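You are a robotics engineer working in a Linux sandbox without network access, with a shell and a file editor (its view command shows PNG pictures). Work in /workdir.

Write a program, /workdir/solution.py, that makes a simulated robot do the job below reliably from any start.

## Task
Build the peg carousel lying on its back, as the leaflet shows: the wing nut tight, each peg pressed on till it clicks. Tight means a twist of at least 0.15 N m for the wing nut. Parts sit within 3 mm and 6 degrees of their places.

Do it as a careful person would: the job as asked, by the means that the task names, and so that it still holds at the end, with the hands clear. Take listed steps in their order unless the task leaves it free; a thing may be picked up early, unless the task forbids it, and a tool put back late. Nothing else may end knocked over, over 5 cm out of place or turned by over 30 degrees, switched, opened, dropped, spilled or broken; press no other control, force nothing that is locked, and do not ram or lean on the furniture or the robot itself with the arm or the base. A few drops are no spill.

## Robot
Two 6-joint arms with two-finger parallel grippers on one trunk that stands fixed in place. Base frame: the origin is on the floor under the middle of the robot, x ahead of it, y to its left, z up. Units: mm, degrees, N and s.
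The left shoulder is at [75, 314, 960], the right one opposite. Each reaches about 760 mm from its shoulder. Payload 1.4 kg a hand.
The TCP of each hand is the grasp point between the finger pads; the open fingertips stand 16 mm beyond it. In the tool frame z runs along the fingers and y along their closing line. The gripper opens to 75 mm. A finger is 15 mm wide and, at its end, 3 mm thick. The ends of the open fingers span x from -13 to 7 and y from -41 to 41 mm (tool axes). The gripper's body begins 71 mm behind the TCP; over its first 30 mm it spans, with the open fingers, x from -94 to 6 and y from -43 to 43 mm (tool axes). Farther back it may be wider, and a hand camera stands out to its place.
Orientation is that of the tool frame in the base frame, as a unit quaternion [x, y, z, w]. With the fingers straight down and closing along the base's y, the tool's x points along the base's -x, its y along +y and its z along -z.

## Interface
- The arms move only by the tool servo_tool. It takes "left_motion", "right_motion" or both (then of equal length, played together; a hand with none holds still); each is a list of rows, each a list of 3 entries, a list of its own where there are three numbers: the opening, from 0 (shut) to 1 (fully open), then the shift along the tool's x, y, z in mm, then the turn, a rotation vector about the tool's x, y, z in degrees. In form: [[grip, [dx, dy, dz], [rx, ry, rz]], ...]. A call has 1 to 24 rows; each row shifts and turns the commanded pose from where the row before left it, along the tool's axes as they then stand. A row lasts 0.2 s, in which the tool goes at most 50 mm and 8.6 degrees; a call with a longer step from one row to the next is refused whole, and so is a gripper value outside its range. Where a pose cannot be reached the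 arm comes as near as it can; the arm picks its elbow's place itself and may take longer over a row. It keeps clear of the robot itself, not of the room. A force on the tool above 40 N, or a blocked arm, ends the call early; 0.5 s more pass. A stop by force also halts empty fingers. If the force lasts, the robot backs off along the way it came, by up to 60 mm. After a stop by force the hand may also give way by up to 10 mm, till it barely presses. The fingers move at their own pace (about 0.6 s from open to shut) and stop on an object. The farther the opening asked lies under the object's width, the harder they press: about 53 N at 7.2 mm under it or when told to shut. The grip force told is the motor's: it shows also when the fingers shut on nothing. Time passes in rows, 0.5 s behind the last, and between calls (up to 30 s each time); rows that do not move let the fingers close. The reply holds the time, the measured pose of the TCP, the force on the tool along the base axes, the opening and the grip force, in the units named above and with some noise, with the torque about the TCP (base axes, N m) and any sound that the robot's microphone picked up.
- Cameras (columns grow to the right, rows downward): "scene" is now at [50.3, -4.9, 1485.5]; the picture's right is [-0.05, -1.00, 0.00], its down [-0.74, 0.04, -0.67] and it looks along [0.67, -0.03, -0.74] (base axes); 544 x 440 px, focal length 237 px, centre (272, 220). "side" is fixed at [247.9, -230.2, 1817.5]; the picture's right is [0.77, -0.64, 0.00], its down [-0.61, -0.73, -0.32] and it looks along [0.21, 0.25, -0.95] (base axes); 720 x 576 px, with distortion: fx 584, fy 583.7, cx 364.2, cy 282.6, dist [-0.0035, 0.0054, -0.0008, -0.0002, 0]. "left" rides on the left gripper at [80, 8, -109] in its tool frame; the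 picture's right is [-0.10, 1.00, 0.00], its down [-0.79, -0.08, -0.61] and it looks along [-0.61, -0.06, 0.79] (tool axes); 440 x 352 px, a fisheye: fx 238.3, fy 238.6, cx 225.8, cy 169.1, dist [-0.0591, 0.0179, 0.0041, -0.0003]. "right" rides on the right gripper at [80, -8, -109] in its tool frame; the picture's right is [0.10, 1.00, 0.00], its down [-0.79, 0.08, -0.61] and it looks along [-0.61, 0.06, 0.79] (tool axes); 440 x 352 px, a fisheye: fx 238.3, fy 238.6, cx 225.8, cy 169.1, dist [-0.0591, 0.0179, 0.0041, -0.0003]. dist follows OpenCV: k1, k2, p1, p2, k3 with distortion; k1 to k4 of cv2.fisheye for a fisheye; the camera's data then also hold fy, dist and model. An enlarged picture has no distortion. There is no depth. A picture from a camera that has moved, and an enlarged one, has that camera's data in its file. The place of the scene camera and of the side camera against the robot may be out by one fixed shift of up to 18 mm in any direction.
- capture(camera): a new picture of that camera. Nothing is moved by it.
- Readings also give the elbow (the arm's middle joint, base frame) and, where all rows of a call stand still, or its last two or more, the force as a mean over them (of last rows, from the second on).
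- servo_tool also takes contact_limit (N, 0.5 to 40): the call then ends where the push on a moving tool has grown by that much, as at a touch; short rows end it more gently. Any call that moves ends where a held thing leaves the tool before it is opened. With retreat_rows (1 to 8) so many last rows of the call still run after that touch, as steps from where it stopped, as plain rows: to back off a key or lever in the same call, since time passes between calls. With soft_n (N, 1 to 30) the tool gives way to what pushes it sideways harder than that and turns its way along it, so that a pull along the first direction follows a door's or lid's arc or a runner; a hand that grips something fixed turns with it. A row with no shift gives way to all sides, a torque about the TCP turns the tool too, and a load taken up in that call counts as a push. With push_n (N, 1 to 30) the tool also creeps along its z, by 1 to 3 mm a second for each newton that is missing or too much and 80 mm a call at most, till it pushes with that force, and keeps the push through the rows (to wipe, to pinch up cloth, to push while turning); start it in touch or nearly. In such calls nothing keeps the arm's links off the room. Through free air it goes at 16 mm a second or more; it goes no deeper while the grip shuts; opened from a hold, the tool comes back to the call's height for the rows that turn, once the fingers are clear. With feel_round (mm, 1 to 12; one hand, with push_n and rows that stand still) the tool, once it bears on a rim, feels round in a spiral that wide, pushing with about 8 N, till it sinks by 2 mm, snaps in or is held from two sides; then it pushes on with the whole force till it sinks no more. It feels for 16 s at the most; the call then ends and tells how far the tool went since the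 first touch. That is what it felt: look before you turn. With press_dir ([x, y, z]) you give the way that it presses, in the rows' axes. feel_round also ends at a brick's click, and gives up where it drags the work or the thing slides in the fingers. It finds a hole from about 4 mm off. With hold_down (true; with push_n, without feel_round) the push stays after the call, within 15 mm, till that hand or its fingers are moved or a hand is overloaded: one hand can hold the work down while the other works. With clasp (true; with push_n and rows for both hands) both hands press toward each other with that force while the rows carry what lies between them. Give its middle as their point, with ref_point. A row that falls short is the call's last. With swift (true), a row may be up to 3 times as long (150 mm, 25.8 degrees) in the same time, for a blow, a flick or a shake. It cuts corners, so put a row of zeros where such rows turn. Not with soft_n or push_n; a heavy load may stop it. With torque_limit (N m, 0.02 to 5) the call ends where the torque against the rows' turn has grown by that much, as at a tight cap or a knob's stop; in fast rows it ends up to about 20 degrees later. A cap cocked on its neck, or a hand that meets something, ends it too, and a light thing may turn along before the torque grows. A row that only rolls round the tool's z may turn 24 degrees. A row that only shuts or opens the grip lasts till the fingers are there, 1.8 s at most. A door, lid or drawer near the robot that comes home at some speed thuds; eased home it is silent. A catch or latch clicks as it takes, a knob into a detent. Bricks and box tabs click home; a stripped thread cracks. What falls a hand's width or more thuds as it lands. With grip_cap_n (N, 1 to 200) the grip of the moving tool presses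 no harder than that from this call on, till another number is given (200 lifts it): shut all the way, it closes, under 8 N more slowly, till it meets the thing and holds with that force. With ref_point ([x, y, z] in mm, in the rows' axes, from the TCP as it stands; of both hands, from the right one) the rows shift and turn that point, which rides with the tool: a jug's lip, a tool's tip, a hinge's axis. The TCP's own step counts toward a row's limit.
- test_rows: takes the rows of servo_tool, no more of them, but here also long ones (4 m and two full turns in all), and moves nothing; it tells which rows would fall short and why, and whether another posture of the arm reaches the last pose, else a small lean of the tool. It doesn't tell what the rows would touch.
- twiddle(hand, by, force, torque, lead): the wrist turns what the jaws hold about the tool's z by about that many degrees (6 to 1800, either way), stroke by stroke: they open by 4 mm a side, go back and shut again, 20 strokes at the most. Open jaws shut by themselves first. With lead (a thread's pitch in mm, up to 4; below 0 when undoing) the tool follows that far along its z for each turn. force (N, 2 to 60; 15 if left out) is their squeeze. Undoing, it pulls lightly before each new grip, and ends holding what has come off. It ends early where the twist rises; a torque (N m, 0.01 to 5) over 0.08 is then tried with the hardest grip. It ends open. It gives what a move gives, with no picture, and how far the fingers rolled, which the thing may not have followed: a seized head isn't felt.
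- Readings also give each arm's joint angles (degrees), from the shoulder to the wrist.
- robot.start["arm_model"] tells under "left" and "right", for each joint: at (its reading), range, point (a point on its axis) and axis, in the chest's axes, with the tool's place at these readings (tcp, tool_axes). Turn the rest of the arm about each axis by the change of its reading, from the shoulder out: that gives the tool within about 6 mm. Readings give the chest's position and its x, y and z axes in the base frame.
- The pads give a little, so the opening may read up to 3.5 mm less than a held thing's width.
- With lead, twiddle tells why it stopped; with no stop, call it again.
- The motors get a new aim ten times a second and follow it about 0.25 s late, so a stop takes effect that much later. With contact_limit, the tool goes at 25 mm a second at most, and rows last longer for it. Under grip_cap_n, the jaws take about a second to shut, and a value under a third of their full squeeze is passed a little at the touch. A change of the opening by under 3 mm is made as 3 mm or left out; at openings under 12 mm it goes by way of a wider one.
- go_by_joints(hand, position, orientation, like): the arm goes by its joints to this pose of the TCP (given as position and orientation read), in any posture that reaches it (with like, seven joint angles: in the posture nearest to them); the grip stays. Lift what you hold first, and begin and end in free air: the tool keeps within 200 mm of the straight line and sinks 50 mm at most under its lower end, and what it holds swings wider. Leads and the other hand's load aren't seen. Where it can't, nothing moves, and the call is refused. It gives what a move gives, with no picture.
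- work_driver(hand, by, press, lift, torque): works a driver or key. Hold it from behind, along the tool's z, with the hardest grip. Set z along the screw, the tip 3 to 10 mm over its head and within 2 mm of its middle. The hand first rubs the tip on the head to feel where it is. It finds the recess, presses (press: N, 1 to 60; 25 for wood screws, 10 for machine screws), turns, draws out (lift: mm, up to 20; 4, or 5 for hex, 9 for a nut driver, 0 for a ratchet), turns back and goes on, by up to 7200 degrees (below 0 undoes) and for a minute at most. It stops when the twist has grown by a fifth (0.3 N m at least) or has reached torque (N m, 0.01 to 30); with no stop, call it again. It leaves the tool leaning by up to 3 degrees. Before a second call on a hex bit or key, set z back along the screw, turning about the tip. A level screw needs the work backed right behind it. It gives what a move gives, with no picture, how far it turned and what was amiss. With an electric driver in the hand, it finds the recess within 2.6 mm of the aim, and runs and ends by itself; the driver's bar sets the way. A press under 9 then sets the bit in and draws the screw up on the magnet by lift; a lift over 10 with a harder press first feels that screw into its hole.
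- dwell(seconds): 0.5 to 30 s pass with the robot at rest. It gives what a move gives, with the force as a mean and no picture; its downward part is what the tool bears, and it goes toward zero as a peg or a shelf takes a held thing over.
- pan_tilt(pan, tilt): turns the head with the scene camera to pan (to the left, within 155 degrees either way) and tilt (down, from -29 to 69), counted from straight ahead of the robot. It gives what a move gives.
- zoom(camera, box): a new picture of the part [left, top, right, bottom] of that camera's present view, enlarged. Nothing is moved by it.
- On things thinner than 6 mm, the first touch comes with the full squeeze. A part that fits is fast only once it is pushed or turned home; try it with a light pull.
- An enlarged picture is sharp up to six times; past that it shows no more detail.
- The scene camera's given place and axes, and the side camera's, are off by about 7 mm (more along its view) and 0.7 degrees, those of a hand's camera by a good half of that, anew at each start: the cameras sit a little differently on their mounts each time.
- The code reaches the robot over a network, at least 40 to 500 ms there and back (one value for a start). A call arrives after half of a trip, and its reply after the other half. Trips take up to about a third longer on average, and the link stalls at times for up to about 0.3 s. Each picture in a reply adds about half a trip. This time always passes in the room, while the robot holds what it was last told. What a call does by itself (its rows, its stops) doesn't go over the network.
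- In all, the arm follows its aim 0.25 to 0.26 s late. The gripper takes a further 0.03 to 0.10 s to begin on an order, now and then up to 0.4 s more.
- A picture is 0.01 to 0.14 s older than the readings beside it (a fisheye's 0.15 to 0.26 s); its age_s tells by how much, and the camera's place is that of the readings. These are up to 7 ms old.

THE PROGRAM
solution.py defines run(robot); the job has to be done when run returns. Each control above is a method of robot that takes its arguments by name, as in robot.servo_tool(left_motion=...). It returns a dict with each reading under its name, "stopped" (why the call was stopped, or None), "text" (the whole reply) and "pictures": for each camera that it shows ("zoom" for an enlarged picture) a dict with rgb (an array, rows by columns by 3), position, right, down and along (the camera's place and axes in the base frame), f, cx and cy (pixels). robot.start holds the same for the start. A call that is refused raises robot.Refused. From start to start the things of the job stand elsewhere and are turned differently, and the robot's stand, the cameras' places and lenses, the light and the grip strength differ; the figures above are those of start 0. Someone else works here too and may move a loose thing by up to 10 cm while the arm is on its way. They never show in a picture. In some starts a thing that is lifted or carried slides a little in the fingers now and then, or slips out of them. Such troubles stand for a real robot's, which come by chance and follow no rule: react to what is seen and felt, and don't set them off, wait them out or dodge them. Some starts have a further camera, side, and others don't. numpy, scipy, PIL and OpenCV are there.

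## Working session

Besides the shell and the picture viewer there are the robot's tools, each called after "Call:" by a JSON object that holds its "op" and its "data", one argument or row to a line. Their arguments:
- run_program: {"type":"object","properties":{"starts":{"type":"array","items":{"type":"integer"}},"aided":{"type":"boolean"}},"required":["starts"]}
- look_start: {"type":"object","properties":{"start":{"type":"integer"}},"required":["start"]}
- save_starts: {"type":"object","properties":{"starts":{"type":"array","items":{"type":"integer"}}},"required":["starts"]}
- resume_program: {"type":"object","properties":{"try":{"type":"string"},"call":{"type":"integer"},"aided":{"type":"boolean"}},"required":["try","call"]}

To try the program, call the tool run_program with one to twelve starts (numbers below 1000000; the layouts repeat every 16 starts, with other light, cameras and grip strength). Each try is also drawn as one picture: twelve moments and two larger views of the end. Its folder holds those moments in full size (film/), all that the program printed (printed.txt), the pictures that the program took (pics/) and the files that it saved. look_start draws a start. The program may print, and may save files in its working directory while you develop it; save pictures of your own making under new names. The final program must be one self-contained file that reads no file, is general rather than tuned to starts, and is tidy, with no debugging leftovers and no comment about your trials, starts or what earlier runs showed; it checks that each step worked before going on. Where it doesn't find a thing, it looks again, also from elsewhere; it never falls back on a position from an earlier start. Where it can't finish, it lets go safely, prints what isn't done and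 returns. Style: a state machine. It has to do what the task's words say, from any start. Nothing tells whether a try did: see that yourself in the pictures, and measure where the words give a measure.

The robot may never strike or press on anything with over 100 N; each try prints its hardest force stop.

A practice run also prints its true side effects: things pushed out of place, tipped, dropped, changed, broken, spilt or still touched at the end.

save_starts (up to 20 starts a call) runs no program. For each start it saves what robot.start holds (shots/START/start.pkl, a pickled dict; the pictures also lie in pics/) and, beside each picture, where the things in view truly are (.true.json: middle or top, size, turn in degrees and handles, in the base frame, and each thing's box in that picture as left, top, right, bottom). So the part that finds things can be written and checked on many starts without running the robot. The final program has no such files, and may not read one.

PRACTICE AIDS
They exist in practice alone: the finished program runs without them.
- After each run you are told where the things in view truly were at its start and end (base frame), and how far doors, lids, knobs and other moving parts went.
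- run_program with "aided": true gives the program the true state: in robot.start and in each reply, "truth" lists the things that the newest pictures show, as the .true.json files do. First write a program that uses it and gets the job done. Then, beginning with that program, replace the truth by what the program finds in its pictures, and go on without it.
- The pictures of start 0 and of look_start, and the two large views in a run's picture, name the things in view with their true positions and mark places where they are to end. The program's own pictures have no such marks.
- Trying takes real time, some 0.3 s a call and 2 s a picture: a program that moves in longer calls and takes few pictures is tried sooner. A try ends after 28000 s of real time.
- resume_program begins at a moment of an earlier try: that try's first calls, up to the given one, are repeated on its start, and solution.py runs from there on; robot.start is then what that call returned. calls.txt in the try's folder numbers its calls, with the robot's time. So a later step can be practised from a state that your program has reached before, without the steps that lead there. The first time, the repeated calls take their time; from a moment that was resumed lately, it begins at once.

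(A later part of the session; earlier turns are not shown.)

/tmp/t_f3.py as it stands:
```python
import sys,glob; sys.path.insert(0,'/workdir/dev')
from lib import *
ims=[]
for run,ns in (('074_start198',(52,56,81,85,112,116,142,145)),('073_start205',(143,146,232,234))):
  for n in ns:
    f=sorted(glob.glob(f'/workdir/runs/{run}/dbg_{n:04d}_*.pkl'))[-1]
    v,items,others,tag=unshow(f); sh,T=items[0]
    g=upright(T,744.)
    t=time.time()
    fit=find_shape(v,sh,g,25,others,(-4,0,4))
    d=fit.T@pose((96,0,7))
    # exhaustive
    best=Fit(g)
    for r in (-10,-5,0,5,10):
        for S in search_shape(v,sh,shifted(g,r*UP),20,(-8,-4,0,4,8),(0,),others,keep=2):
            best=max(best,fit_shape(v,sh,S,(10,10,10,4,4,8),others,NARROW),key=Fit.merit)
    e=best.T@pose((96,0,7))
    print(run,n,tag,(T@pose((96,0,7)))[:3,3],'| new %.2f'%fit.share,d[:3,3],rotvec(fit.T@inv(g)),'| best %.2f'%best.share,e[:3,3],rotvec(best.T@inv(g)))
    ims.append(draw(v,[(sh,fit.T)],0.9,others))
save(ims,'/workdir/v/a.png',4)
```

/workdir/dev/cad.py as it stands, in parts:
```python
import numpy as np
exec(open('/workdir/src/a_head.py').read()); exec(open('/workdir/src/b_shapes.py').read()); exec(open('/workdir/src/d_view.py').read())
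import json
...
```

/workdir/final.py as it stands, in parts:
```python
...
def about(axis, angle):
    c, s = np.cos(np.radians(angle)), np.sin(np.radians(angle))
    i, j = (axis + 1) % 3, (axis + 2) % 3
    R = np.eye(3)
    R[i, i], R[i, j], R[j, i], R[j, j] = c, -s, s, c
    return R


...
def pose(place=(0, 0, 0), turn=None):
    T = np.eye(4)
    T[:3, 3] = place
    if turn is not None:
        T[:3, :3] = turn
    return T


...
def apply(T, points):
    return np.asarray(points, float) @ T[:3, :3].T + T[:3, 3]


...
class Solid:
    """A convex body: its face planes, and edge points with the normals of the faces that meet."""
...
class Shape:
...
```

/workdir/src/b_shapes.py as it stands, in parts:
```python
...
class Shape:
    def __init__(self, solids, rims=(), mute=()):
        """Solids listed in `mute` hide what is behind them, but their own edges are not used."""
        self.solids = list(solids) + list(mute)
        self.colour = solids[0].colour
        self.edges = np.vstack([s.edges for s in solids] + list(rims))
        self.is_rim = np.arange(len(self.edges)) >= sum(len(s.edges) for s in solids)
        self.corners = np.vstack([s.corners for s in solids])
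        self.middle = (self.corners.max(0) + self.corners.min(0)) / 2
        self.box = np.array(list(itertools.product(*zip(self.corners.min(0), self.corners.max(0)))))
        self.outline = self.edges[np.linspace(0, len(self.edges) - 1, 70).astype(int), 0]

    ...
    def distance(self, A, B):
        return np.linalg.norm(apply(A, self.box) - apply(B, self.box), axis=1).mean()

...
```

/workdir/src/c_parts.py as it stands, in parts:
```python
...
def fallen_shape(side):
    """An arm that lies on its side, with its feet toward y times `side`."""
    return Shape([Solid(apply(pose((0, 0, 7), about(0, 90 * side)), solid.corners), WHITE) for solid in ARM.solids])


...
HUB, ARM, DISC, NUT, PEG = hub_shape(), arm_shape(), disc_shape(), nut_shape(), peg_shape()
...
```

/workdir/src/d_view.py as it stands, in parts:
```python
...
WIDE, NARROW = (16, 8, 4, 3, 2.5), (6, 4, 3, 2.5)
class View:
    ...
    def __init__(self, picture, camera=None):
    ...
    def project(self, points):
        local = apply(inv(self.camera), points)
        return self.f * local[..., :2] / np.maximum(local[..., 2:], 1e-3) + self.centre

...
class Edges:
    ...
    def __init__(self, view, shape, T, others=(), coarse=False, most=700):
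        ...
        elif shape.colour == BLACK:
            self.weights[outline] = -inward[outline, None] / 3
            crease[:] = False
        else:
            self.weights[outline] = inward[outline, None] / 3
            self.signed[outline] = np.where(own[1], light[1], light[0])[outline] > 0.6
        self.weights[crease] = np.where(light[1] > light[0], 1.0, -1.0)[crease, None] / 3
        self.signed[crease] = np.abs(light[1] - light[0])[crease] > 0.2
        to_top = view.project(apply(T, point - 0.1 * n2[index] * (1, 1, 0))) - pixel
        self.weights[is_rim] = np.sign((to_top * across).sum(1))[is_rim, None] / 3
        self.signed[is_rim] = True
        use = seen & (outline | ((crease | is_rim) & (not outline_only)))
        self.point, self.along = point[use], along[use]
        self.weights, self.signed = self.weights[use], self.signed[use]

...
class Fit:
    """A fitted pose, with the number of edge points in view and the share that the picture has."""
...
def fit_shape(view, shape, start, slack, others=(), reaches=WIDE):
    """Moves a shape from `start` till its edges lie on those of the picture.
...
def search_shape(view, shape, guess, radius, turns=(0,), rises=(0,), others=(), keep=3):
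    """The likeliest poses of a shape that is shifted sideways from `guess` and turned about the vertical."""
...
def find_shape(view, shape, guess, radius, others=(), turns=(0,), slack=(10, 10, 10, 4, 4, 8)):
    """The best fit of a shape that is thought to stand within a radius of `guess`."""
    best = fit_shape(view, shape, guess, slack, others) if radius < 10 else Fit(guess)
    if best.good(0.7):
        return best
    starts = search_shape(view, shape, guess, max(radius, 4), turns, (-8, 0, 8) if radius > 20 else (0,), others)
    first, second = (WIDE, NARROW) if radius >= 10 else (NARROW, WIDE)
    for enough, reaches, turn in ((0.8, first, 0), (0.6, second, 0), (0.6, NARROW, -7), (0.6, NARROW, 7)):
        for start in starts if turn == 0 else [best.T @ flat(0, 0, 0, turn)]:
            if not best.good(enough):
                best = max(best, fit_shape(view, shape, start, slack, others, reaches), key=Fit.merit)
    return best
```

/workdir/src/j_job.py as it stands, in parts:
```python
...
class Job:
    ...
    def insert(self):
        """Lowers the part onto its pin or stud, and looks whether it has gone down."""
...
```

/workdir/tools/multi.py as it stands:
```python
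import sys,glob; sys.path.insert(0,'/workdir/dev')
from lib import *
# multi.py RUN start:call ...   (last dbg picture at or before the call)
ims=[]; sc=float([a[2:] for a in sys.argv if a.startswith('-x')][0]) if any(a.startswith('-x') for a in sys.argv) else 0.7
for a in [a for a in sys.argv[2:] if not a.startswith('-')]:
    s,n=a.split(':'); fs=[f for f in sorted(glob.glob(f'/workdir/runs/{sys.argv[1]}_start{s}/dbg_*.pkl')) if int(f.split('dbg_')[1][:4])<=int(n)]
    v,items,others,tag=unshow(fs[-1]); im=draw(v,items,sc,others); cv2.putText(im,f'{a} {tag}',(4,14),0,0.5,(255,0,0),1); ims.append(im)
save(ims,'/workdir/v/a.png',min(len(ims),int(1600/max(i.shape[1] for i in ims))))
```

View /workdir/v/a.png

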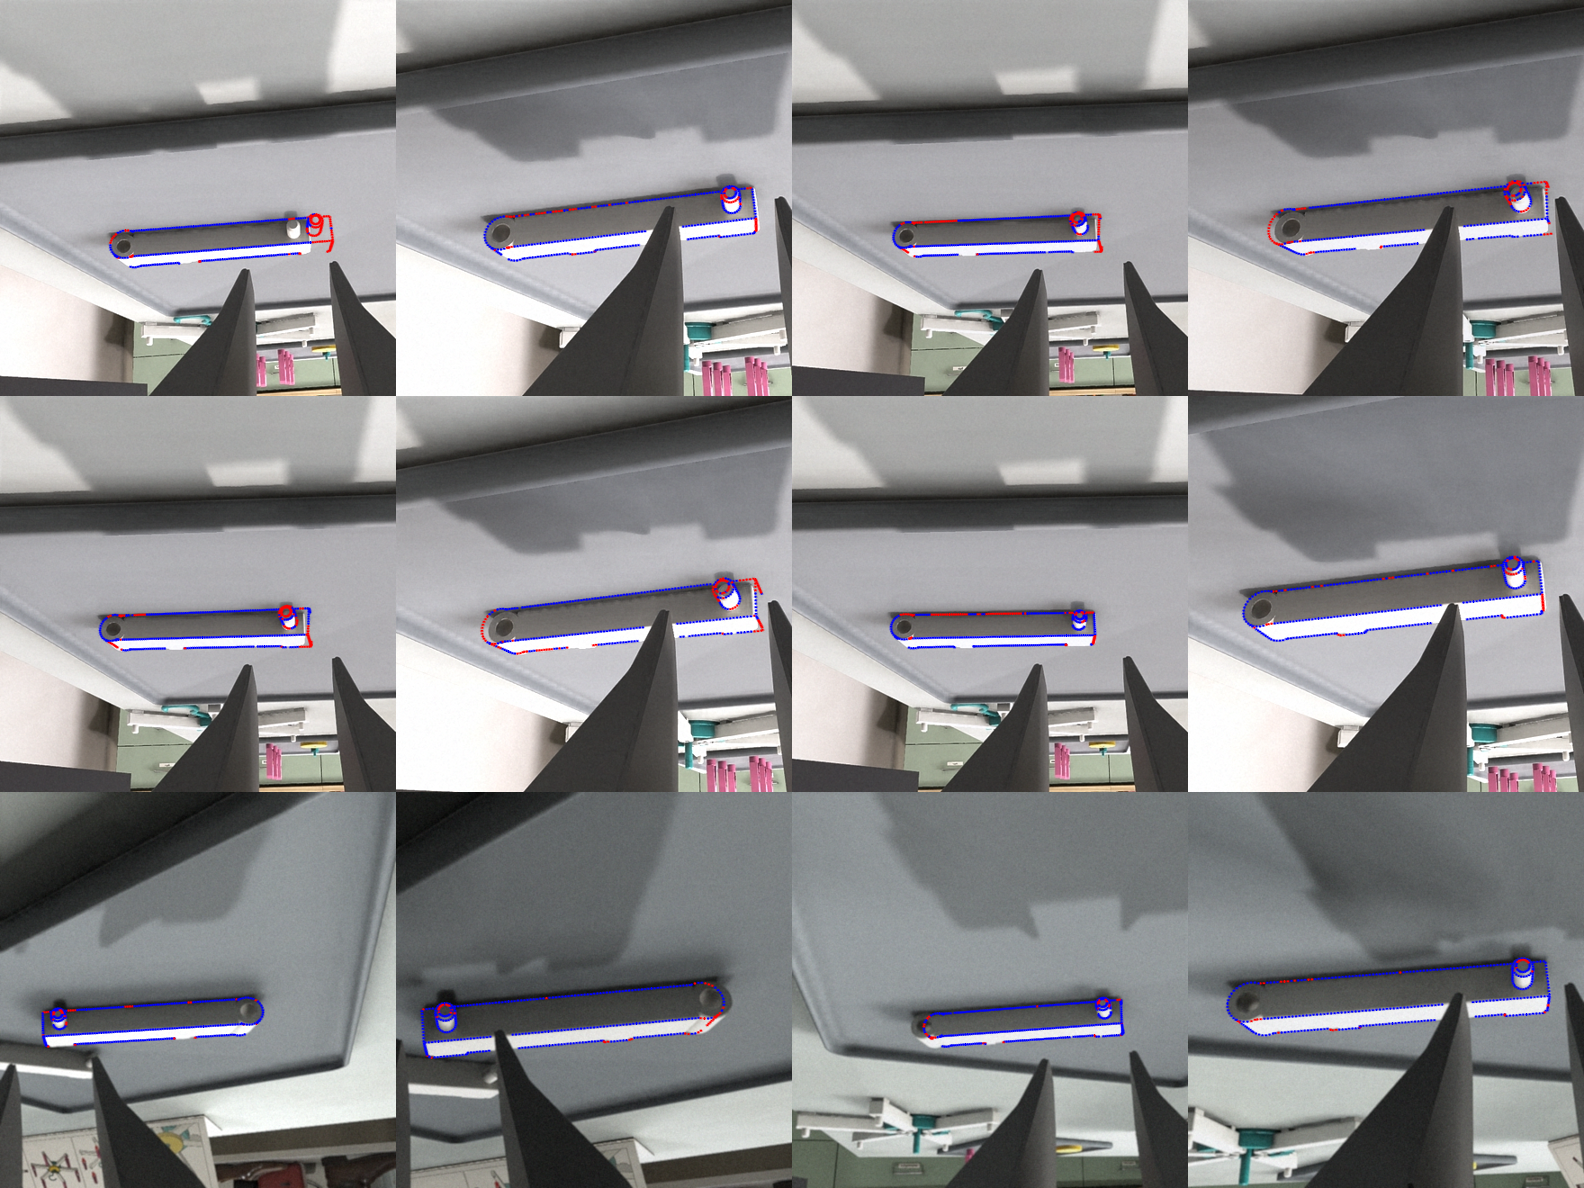

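```bash
cd /workdir && python - <<'E'
import sys; sys.path.insert(0,'tools'); from ed import *
sub('src/c_parts.py','''    """An arm that lies on its side, with its feet toward y times `side`."""
    return Shape([Solid(apply(pose((0, 0, 7), about(0, 90 * side)), solid.corners), WHITE) for solid in ARM.solids])
''','''    """An arm on its side, with its feet toward y times `side`. Its lowest edges merge with its shadow."""
    solids = [Solid(apply(pose((0, 0, 7), about(0, 90 * side)), solid.corners), WHITE) for solid in ARM.solids]
    for solid in solids:
        solid.edges = solid.edges[solid.edges[:, 0, 2] > 1.5]
    return Shape(solids)
''')
E
python /tmp/t_f3.py
```

```text
074_start198 52 sight 0.81 [523.6 235.5 755.1] | new 0.93 [523.6 218.1 747.6] [0.9 1.5 1. ] | best 0.93 [523.6 218.1 747.6] [0.9 1.5 1. ]
074_start198 56 sight 0.76 [525.5 235.8 753.8] | new 0.88 [525.1 222.6 748.3] [-0.3  0.1  2.9] | best 0.88 [525.1 222.6 748.3] [-0.3  0.1  2.9]
074_start198 81 sight 0.81 [524.2 234.2 753.7] | new 0.89 [524.5 212.6 744.9] [-1.  -0.8  2.5] | best 0.95 [523.9 217.1 746.3] [ 0.9 -0.4  1.1]
074_start198 85 sight 0.77 [525.4 235.  753.1] | new 0.83 [524.8 210.9 743.8] [-2.6 -1.9  6.3] | best 0.94 [524.4 220.6 747.1] [ 0.6 -0.5  2.2]
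074_start198 112 sight 0.80 [523.9 234.5 753.1] | new 0.89 [524.3 212.8 744.2] [-0.8 -0.8  3.5] | best 0.94 [523.7 217.1 745.5] [ 1.1 -0.5  2.2]
074_start198 116 sight 0.78 [525.3 234.6 752.8] | new 0.86 [523.8 216.6 745.5] [-1.3 -1.   4. ] | best 0.88 [523.8 219.9 746.7] [-0.2 -0.5  2.8]
074_start198 142 sight 0.80 [523.7 213.9 744.4] | new 0.89 [524.8 211.8 743.7] [-0.7 -1.1  2.6] | best 0.94 [524.2 216.3 745.2] [ 1.2 -0.7  1.2]
074_start198 145 sight 0.86 [524.2 214.7 747.2] | new 0.88 [525.3 218.  748.5] [-2.   0.   1.5] | best 0.87 [525.1 217.3 748.2] [-2.1  0.2  1.3]
073_start205 143 sight 0.90 [380.9 325.3 747.4] | new 0.87 [387.3 319.4 744.4] [-2.8 -3.  -2.5] | best 0.95 [377.3 328.5 749.2] [ 0.4 -0.9  1.1]
073_start205 146 sight 0.92 [376.9 328.7 752.6] | new 0.92 [376.3 328.9 752.8] [ 0.4 -1.  -0.3] | best 0.92 [376.3 328.9 752.8] [ 0.4 -1.  -0.3]
073_start205 232 sight 0.93 [451.  292.3 746.1] | new 0.95 [446.8 297.9 748.7] [ 0.   0.2 -3.2] | best 0.95 [446.8 297.9 748.7] [ 0.   0.2 -3.2]
073_start205 234 sight 0.88 [447.4 295.  750.2] | new 0.92 [445.8 296.6 751. ] [-1.1  0.8 -1.5] | best 0.92 [445.8 296.6 751. ] [-1.1  0.8 -1.5]
```

View /workdir/v/a.png

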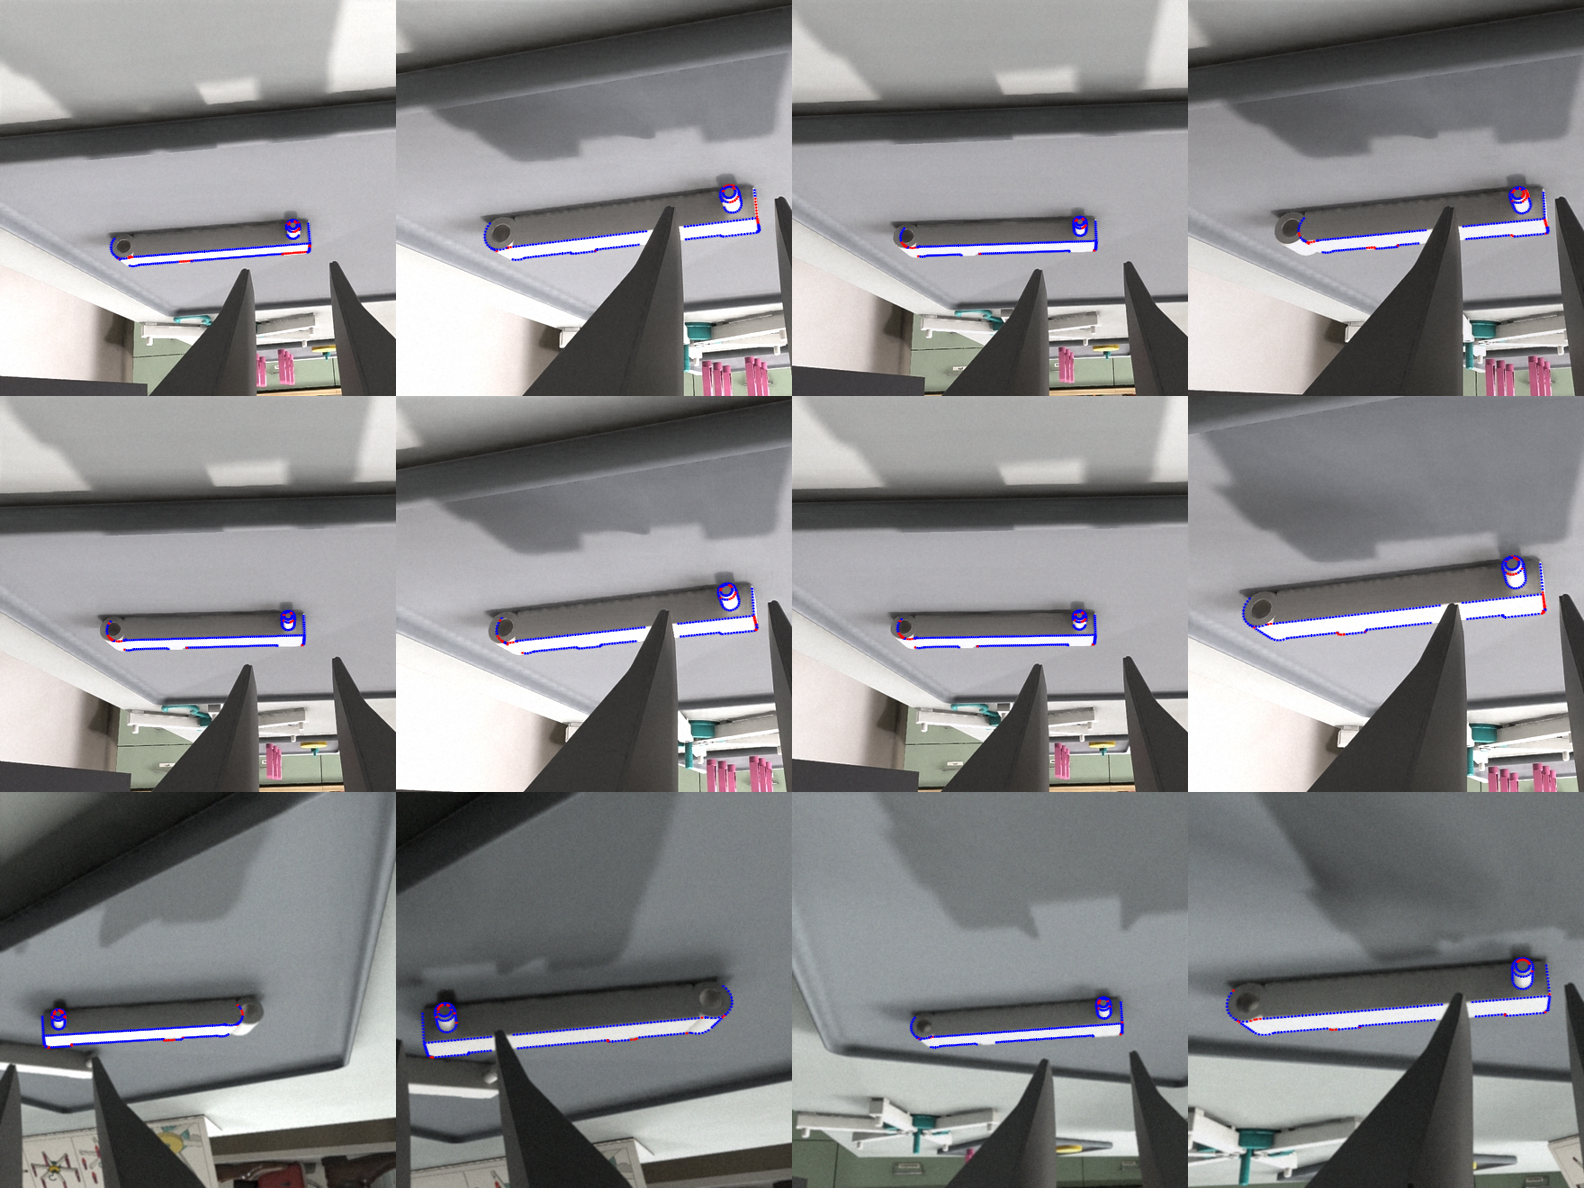

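```bash
cd /workdir && python - <<'E'
import sys; sys.path.insert(0,'tools'); from ed import *
sub('src/d_view.py','''    """The best fit of a shape that is thought to stand within a radius of `guess`."""
''','''    """The best fit of a shape that is thought to stand within a radius of `guess`."""
    if shape.vague:
        starts = [start for rise in range(-10, 11, 5)
                  for start in search_shape(view, shape, guess, radius + 14, range(-8, 9, 4), [rise], others, 2)]
        return max([Fit(guess)] + [fit_shape(view, shape, T, slack, others, NARROW) for T in starts], key=Fit.merit)
''')
sub('src/b_shapes.py','''    def __init__(self, solids, rims=(), mute=()):
        """Solids listed in `mute` hide what is behind them, but their own edges are not used."""
        self.solids = list(solids) + list(mute)
        self.colour = solids[0].colour
''','''    def __init__(self, solids, rims=(), mute=(), vague=False):
        """Solids listed in `mute` hide what is behind them, but their own edges are not used.

        A `vague` shape nearly matches its picture at more than one distance."""
        self.solids = list(solids) + list(mute)
        self.colour, self.vague = solids[0].colour, vague
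''')
sub('src/c_parts.py','    return Shape(solids)\n','    return Shape(solids, vague=True)\n')
E
python /tmp/t_f3.py
```

```text
074_start198 52 sight 0.81 [523.6 235.5 755.1] | new 0.94 [525.2 204.4 743.1] [-3.6 -0.1  5.1] | best 0.93 [523.6 218.1 747.6] [0.9 1.5 1. ]
074_start198 56 sight 0.76 [525.5 235.8 753.8] | new 0.88 [525.1 222.6 748.3] [-0.3  0.1  2.9] | best 0.88 [525.1 222.6 748.3] [-0.3  0.1  2.9]
074_start198 81 sight 0.81 [524.2 234.2 753.7] | new 0.95 [523.9 217.1 746.3] [ 0.9 -0.4  1.1] | best 0.95 [523.9 217.1 746.3] [ 0.9 -0.4  1.1]
074_start198 85 sight 0.77 [525.4 235.  753.1] | new 0.88 [524.9 221.8 747.8] [-0.2 -0.6  2.7] | best 0.94 [524.4 220.6 747.1] [ 0.6 -0.5  2.2]
074_start198 112 sight 0.80 [523.9 234.5 753.1] | new 0.94 [523.7 217.1 745.5] [ 1.  -0.5  2.2] | best 0.94 [523.7 217.1 745.5] [ 1.1 -0.5  2.2]
074_start198 116 sight 0.78 [525.3 234.6 752.8] | new 0.88 [523.5 219.2 746.4] [-0.4 -0.4  2.5] | best 0.88 [523.8 219.9 746.7] [-0.2 -0.5  2.8]
074_start198 142 sight 0.80 [523.7 213.9 744.4] | new 0.94 [524.2 216.3 745.1] [ 1.2 -0.7  1.2] | best 0.94 [524.2 216.3 745.2] [ 1.2 -0.7  1.2]
074_start198 145 sight 0.86 [524.2 214.7 747.2] | new 0.88 [525.3 217.9 748.4] [-2.   0.   1.5] | best 0.87 [525.1 217.3 748.2] [-2.1  0.2  1.3]
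073_start205 143 sight 0.90 [380.9 325.3 747.4] | new 0.95 [377.3 328.5 749.2] [ 0.4 -0.9  1.1] | best 0.95 [377.3 328.5 749.2] [ 0.4 -0.9  1.1]
073_start205 146 sight 0.92 [376.9 328.7 752.6] | new 0.92 [376.3 328.9 752.8] [ 0.4 -1.  -0.3] | best 0.92 [376.3 328.9 752.8] [ 0.4 -1.  -0.3]
073_start205 232 sight 0.93 [451.  292.3 746.1] | new 0.96 [446.8 298.  748.8] [ 0.1  0.2 -3.1] | best 0.95 [446.8 297.9 748.7] [ 0.   0.2 -3.2]
073_start205 234 sight 0.88 [447.4 295.  750.2] | new 0.92 [445.8 296.6 751. ] [-1.1  0.8 -1.5] | best 0.92 [445.8 296.6 751. ] [-1.1  0.8 -1.5]
```

Call:
{"op": "resume_program", "data": {
  "try": "061_start198",
  "call": 572,
  "aided": true
}}

```text
start 198: the program ran to its end; ended at 1180 s after 167 calls; force stops 0; side effects: none; picture: runs/075_start198/film.png
truly, at the start (base frame, mm): carousel hub middle [584.0, -132.0, 761.0], turned -67.0 degrees; carousel arm middle [415.0, 192.0, 758.0], turned -89.0 degrees; carousel arm middle [458.0, 193.0, 758.0], turned -89.0 degrees; carousel arm middle [501.0, 193.0, 758.0], turned -89.0 degrees; carousel arm middle [544.0, 194.0, 758.0], turned -89.0 degrees; carousel arm middle [587.0, 194.0, 758.0], turned -89.0 degrees; carousel arm middle [630.0, 195.0, 758.0], turned -89.0 degrees; locking disc middle [576.0, -353.0, 749.0], turned -85.0 degrees; swivel peg middle [414.0, -342.0, 781.0], turned -85.0 degrees; swivel peg middle [421.0, -417.0, 781.0], turned -85.0 degrees; swivel peg middle [427.0, -491.0, 781.0], turned -85.0 degrees; swivel peg middle [484.0, -336.0, 781.0], turned -85.0 degrees; swivel peg middle [491.0, -410.0, 781.0], turned -85.0 degrees; swivel peg middle [497.0, -485.0, 781.0], turned -85.0 degrees; wing nut middle [585.0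, -457.0, 755.0], turned -85.0 degrees; arm tray middle [523.0, 194.0, 746.0], turned -89.0 degrees
truly, at the end (base frame, mm): carousel hub middle [420.0, -44.0, 761.0], turned 23.0 degrees; carousel arm middle [492.0, -118.0, 754.0], turned -34.0 degrees; carousel arm middle [378.0, -38.0, 754.0], turned 147.0 degrees; carousel arm middle [442.0, -9.0, 754.0], turned 85.0 degrees; carousel arm middle [498.0, -49.0, 754.0], turned 25.0 degrees; carousel arm middle [429.0, -147.0, 754.0], turned -94.0 degrees; carousel arm middle [372.0, -106.0, 754.0], turned -155.0 degrees; locking disc middle [576.0, -353.0, 749.0], turned -85.0 degrees; swivel peg middle [414.0, -342.0, 781.0], turned -85.0 degrees; swivel peg middle [421.0, -417.0, 781.0], turned -85.0 degrees; swivel peg middle [427.0, -491.0, 781.0], turned -85.0 degrees; swivel peg middle [484.0, -336.0, 781.0], turned -85.0 degrees; swivel peg middle [491.0, -410.0, 781.0], turned -85.0 degrees; swivel peg middle [497.0, -485.0, 781.0], turned -85.0 degrees; wing nut middle [585.0, -457.0, 755.0], turned -85.0 degrees; arm tray middle [525.0, 194.0, 746.0], turned -89.0 degrees
stand_up: the fingers have missed the fallen arm
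real 177 s, cpu 43 s
```

```bash
cd /workdir && grep -v "  steer\|reset\|spot [123]\|swings\|seated\|measure off\|landing\|held \|hub fit" runs/075_start198/log.txt | cut -c1-170 | sed -n 20,75p;  grep TRUTH runs/075_start198/log.txt | sed 's/.*(.carousel arm., \(\[[^]]*751.0\]\), \([^)]*\)).*/\1 \2/'
```

```text
[29] STATE put_back
[29] put back [602.4 254.4] -101.42 at [432.6 228. ] -0.00 [-7.3 56.8 56.7 64.9  0.2 -8.3]
[42] STATE survey
[50] hub 1.46 0.87 444 [1.8 1.7 1.8] [-0.2  0.3 -0.4]
[51] spot 4 [(0.93, 1)]
[51] STATE plan
[51] plan arm [0.7] [438.5 -78.1] 84.59 site [441. -81.] 39.65 edge 328.00
[51] STATE locate
[56] sight 0.78 644 raw [-1.   2.7  0.7] now [0.  3.5] -0.44 zero [ 0.  -1.9  0.3  3.3 -0.4  1.2]
[56] STATE fetch
[56] STATE stand_up
[59] sight 0.93 282 raw [ -4.  -31.3  -8.3] now [ -3.1 -33.9] 2.23 zero [ 0.  -3.2 -0.2  5.5  0.7  0.3]
[59] grasp fallen arm [430.6 198.9] 4.00 29.00 [-31.3 -31.3 -86. ]
[62] sight 0.78 293 raw [ 1.6 10.5 -6.5] now [0.1 9.4] 0.44 zero [ 0.1 -2.4  1.5  2.8  1.1 -1.2]
[65] descent fallen arm 68.36 [-5.1  2.2 -6.3] [-1.1  0.4  0.6] [ 0.  -1.1  0.1  0.2  0.   0. ]
[79] grasp error [-6.5  3.1 -4.7] [-0.7 -1.1  0.4]
[80] width 0.00
[80] TROUBLE the fingers have missed the fallen arm
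[80] STATE recover
[81] TRUTH [('carousel hub', [421.0, -46.0, 761.0], 24.0, 0), ('carousel arm', [493.0, -118.0, 754.0], -34.0, 0), ('carousel arm', [378.0, -40.0, 754.0], 146.0, 0), ('car
[84] STATE survey
[92] hub 1.46 0.88 444 [2.3 1.4 1.8] [-0.3  0.3 -0.6]
[93] spot 4 [(0.92, 1)]
[93] STATE plan
[93] plan arm [1.] [436.8 -91.6] 84.42 site [438. -96.] 30.62 edge 326.00
[93] STATE locate
[98] sight 0.80 669 raw [-3.8 19.8  0.2] now [-1.3 20.9] 1.52 zero [ 0.1 -2.6  1.7  3.   0.5 -0.9]
[98] STATE fetch
[98] STATE stand_up
[102] sight 0.94 264 raw [ -0.5 -16.6   4.6] now [  0.2 -15.5] -1.66 zero [ 0.1 -2.1  2.   1.5  0.4  0.2]
[102] grasp fallen arm [435.5 211.7] 8.00 29.00 [-31.3 -31.3 -86. ]
[105] sight 0.88 288 raw [1.1 2.9 1.8] now [1.4 3.1] 1.62 zero [ 0.1 -2.2  2.   1.4  0.2  0.3]
[107] descent fallen arm 56.68 [ 1.2 -1.2 -0.9] [0.4 0.8 0.1] [-0.  -0.1  0.1  0.2 -0.7 -0.1]
[110] grasp error [ 0.   0.6 -0.4] [-0.1  0.6  0.2]
[111] width 5.30
[111] STATE put_back
[111] put back [436.8 214.8] -1.39 at [436.8 266.1] -30.00 [-28.4  54.5  73.6  49.4 -38.2  91.8]
[120] STATE survey
[128] hub 1.45 0.88 441 [1.6 0.2 1.3] [-0.3  0.1 -0.3]
[129] spot 4 [(0.99, 0)]
[129] STATE plan
[129] plan arm [0.7] [436.  -78.4] 84.67 site [438. -81.] 54.26 edge 326.00
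[129] STATE locate
[134] sight 0.79 638 raw [1.  3.6 1.6] now [2.5 5.9] -0.16 zero [ 0.1 -2.4  2.2  1.9 -0.   0.6]
[134] STATE fetch
[137] sight 0.89 251 raw [-4.7 -7.6  1.5] now [-4.3 -8. ] -1.37 zero [ 0.1 -2.5  2.2  1.5  0.   0.5]
[137] grasp arm [432.2 260.7] 0.85 35.80 [0. 0. 0.]
[139] sight 0.93 250 raw [0.8 0.5 0.9] now [1.  0.3] 0.45 zero [ 0.1 -2.6  2.4  1.1  0.1  0.5]
[141] descent arm 68.89 [-0.7 -0.3 -2. ] [ 0.1 -0.1  0.2] [-0.  -0.3 -0.   0.1  0.1 -0. ]
[143] grasp error [-0.2 -0.4 -0. ] [0. 0. 0.]
[144] width 13.00
[144] STATE carry
[146] STATE look_down
[150] STATE align
[159] STATE insert
[159] SWING hub 436 -80 84 |   2   1   2   2   1   . | nut 
[486.0, 229.0, 751.0] -2.0, 90
```

```bash
cd /workdir && python tools/multi.py 075 198:58 198:59 198:62 198:101 198:102 198:105 -x1.0
```

```text
(no output)
```

View /workdir/v/a.png

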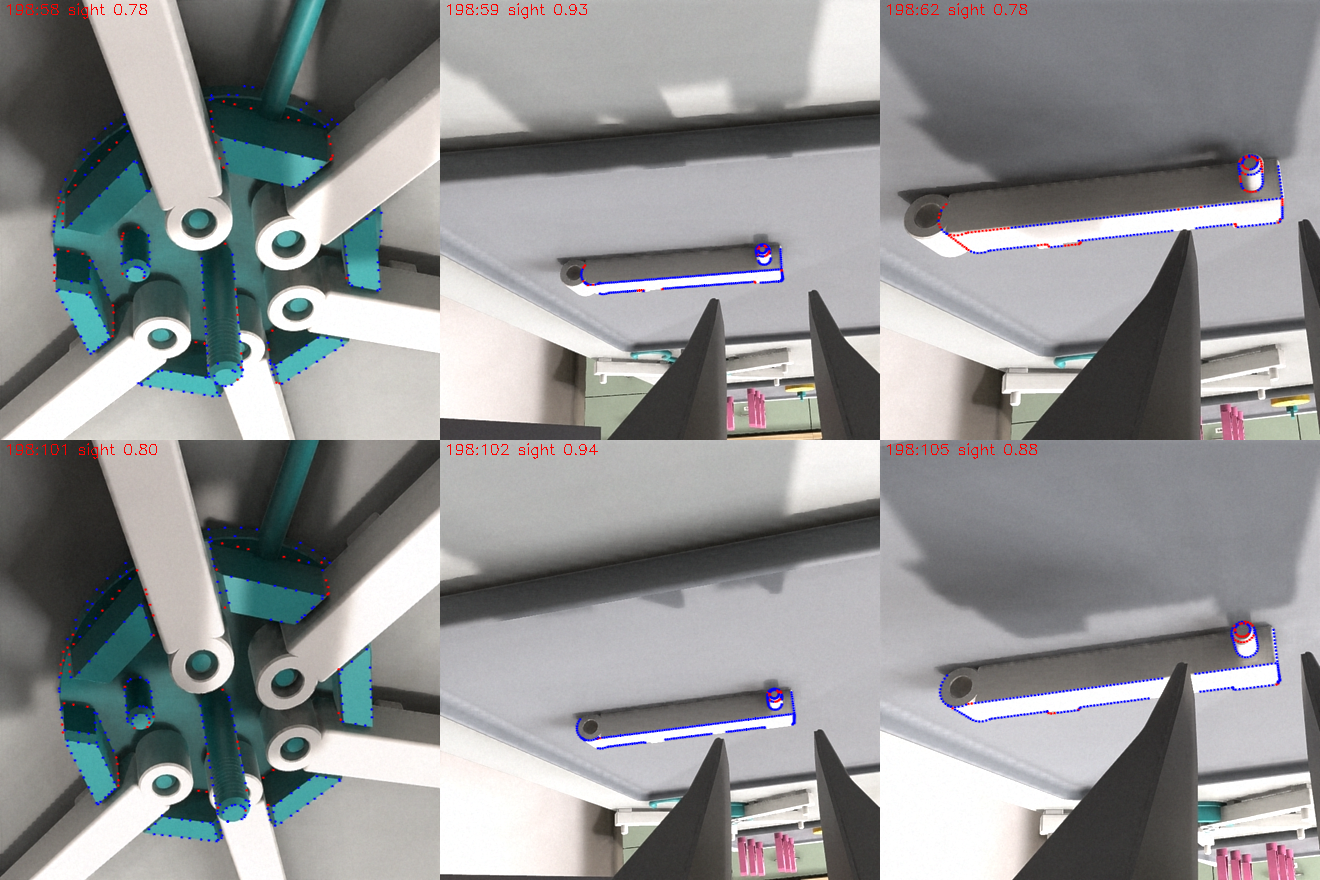

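```bash
cd /workdir && python - <<'E'
import sys; sys.path.insert(0,'tools'); from ed import *
sub('src/d_view.py','''        to_top = view.project(apply(T, point - 0.1 * n2[index] * (1, 1, 0))) - pixel
''','''        to_top = view.project(apply(T, point + 0.1 * np.cross(along, n1[index]))) - pixel
''')
sub('src/c_parts.py','''    solids = [Solid(apply(pose((0, 0, 7), about(0, 90 * side)), solid.corners), WHITE) for solid in ARM.solids]
    for solid in solids:
        solid.edges = solid.edges[solid.edges[:, 0, 2] > 1.5]
    return Shape(solids, vague=True)
''','''    T = pose(7 * UP, about(0, 90 * side))
    solids = [Solid(apply(T, solid.corners), WHITE) for solid in ARM.solids]
    for solid in solids:
        solid.edges = solid.edges[solid.edges[:, 0, 2] > 1.5]
    bore = ARM.edges[ARM.is_rim] @ T[:3, :3].T
    bore[:, 0] += T[:3, 3]
    return Shape(solids, [bore], vague=True)
''')
E
python - <<'E'
import sys; sys.path.insert(0,'/workdir/dev')
from lib import *
r=rim(3.8,17.4,1.0); print(np.cross(r[:3,1],r[:3,2]), -r[:3,3]*(1,1,0))
E
sed -i "s/('073_start205',(143,146,232,234)))/('073_start205',(143,146,232,234)),('075_start198',(59,62,102,105)))/" /tmp/t_f3.py; python /tmp/t_f3.py
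```

```text
[[ 1.   0.   0. ]
 [ 1.   0.2 -0. ]
 [ 0.9  0.4 -0. ]] [[ 0.7 -0.  -0. ]
 [ 0.7  0.2 -0. ]
 [ 0.6  0.3 -0. ]]
074_start198 52 sight 0.81 [523.6 235.5 755.1] | new 0.95 [523.7 218.5 748. ] [0.1 1.5 1. ] | best 0.95 [523.6 218.4 747.9] [0.1 1.5 1. ]
074_start198 56 sight 0.76 [525.5 235.8 753.8] | new 0.86 [525.1 222.8 748.4] [-0.4  0.1  2.9] | best 0.86 [525.1 222.8 748.4] [-0.4  0.1  2.9]
074_start198 81 sight 0.81 [524.2 234.2 753.7] | new 0.95 [523.9 217.4 746.4] [ 0.7 -0.4  1. ] | best 0.95 [523.9 217.2 746.4] [ 0.7 -0.3  0.9]
074_start198 85 sight 0.77 [525.4 235.  753.1] | new 0.86 [525.  222.3 748. ] [-0.4 -0.6  2.9] | best 0.91 [524.5 220.7 747.2] [ 0.2 -0.4  2.2]
074_start198 112 sight 0.80 [523.9 234.5 753.1] | new 0.95 [523.7 217.  745.6] [ 0.4 -0.3  2. ] | best 0.95 [523.6 216.9 745.6] [ 0.4 -0.3  1.9]
074_start198 116 sight 0.78 [525.3 234.6 752.8] | new 0.87 [524.  220.6 747. ] [-0.4 -0.6  3. ] | best 0.87 [523.9 220.2 746.8] [-0.4 -0.5  2.8]
074_start198 142 sight 0.80 [523.7 213.9 744.4] | new 0.94 [524.3 216.8 745.5] [ 0.5 -0.6  1.3] | best 0.94 [524.3 216.8 745.5] [ 0.5 -0.6  1.3]
074_start198 145 sight 0.86 [524.2 214.7 747.2] | new 0.87 [526.1 220.  749.5] [-2.2 -0.4  2.4] | best 0.87 [526.1 220.  749.5] [-2.2 -0.4  2.4]
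073_start205 143 sight 0.90 [380.9 325.3 747.4] | new 0.89 [377.3 328.5 749.2] [ 0.4 -0.9  1.1] | best 0.89 [377.3 328.5 749.2] [ 0.4 -0.9  1.1]
073_start205 146 sight 0.92 [376.9 328.7 752.6] | new 0.79 [376.3 329.  752.8] [ 0.5 -0.9 -0.4] | best 0.80 [376.3 328.9 752.8] [ 0.5 -0.9 -0.3]
073_start205 232 sight 0.93 [451.  292.3 746.1] | new 0.93 [446.6 298.2 748.8] [ 0.1  0.3 -3.2] | best 0.93 [446.6 298.2 748.8] [ 0.1  0.3 -3.2]
073_start205 234 sight 0.88 [447.4 295.  750.2] | new 0.87 [445.8 296.6 751.1] [-1.2  0.7 -1.5] | best 0.87 [445.8 296.6 751.1] [-1.2  0.7 -1.5]
075_start198 59 sight 0.93 [525.5 206.4 743.1] | new 0.95 [524.1 220.1 747.9] [-0.   1.5 -4.3] | best 0.94 [523.9 219.7 747.6] [ 0.5  1.5 -4.4]
075_start198 62 sight 0.78 [528.1 214.5 743.5] | new 0.92 [526.8 224.6 748.3] [-1.5  1.8 -2.5] | best 0.92 [526.8 224.6 748.3] [-1.5  1.7 -2.5]
075_start198 102 sight 0.94 [530.9 207.1 750.5] | new 0.95 [531.  207.6 750.7] [-1.2  3.1  0.2] | best 0.95 [531.  207.4 750.6] [-1.1  3.1  0.1]
075_start198 105 sight 0.88 [532.7 212.7 751.2] | new 0.87 [532.7 212.8 751.2] [-2.5  1.1  0. ] | best 0.87 [532.7 212.8 751.2] [-2.5  1.1  0. ]
```

```bash
cd /workdir && ls -t /tmp/*.py | head -8; cat /tmp/t_f1.py 2>/dev/null | head -40; ls runs/065_start199/pics | head -30; for r in runs/0[4-7]*; do n=$(ls $r/dbg_* 2>/dev/null | wc -l); [ $n -gt 0 ] && echo -n "$(basename $r) "; done
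```

```text
/tmp/t_f3.py
/tmp/t_f2.py
/tmp/t_fall.py
/tmp/q5.py
/tmp/q4.py
/tmp/map.py
/tmp/q3.py
/tmp/q2.py
000_left.json
000_left.png
000_right.json
000_right.png
000_scene.json
000_scene.png
000_side.json
000_side.png
004_zoom.json
004_zoom.png
007_zoom.json
007_zoom.png
009_scene.json
009_scene.png
010_zoom.json
010_zoom.png
011_zoom.json
011_zoom.png
012_zoom.json
012_zoom.png
013_zoom.json
013_zoom.png
014_zoom.json
014_zoom.png
019_zoom.json
019_zoom.png
020_zoom.json
020_zoom.png
025_zoom.json
025_zoom.png
040_start71 040_start76 040_start89 040_start92 042_start100 042_start104 042_start109 042_start112 042_start113 042_start114 042_start115 042_start116 042_start117 042_start118 042_start119 042_start120 043_start120 044_start112 045_start121 045_start122 045_start123 045_start124 045_start125 045_start126 045_start127 045_start128 045_start129 045_start130 045_start131 045_start132 047_start133 047_start138 048_start133 049_start133 050_start145 050_start146 050_start147 050_start148 050_start149 050_start150 050_start151 050_start152 050_start153 050_start154 050_start157 050_start160 051_start147 051_start151 051_start152 051_start154 051_start155 051_start156 051_start157 051_start158 051_start159 051_start160 051_start161 051_start162 054_start180 060_start148 060_start150 060_start153 060_start180 063_start153 064_start185 064_start186 064_start187 064_start190 064_start196 064_start198 067_start205 068_start205 069_start205 070_start205 071_start205 072_start205 073_start205 074_start198 075_start198 
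```

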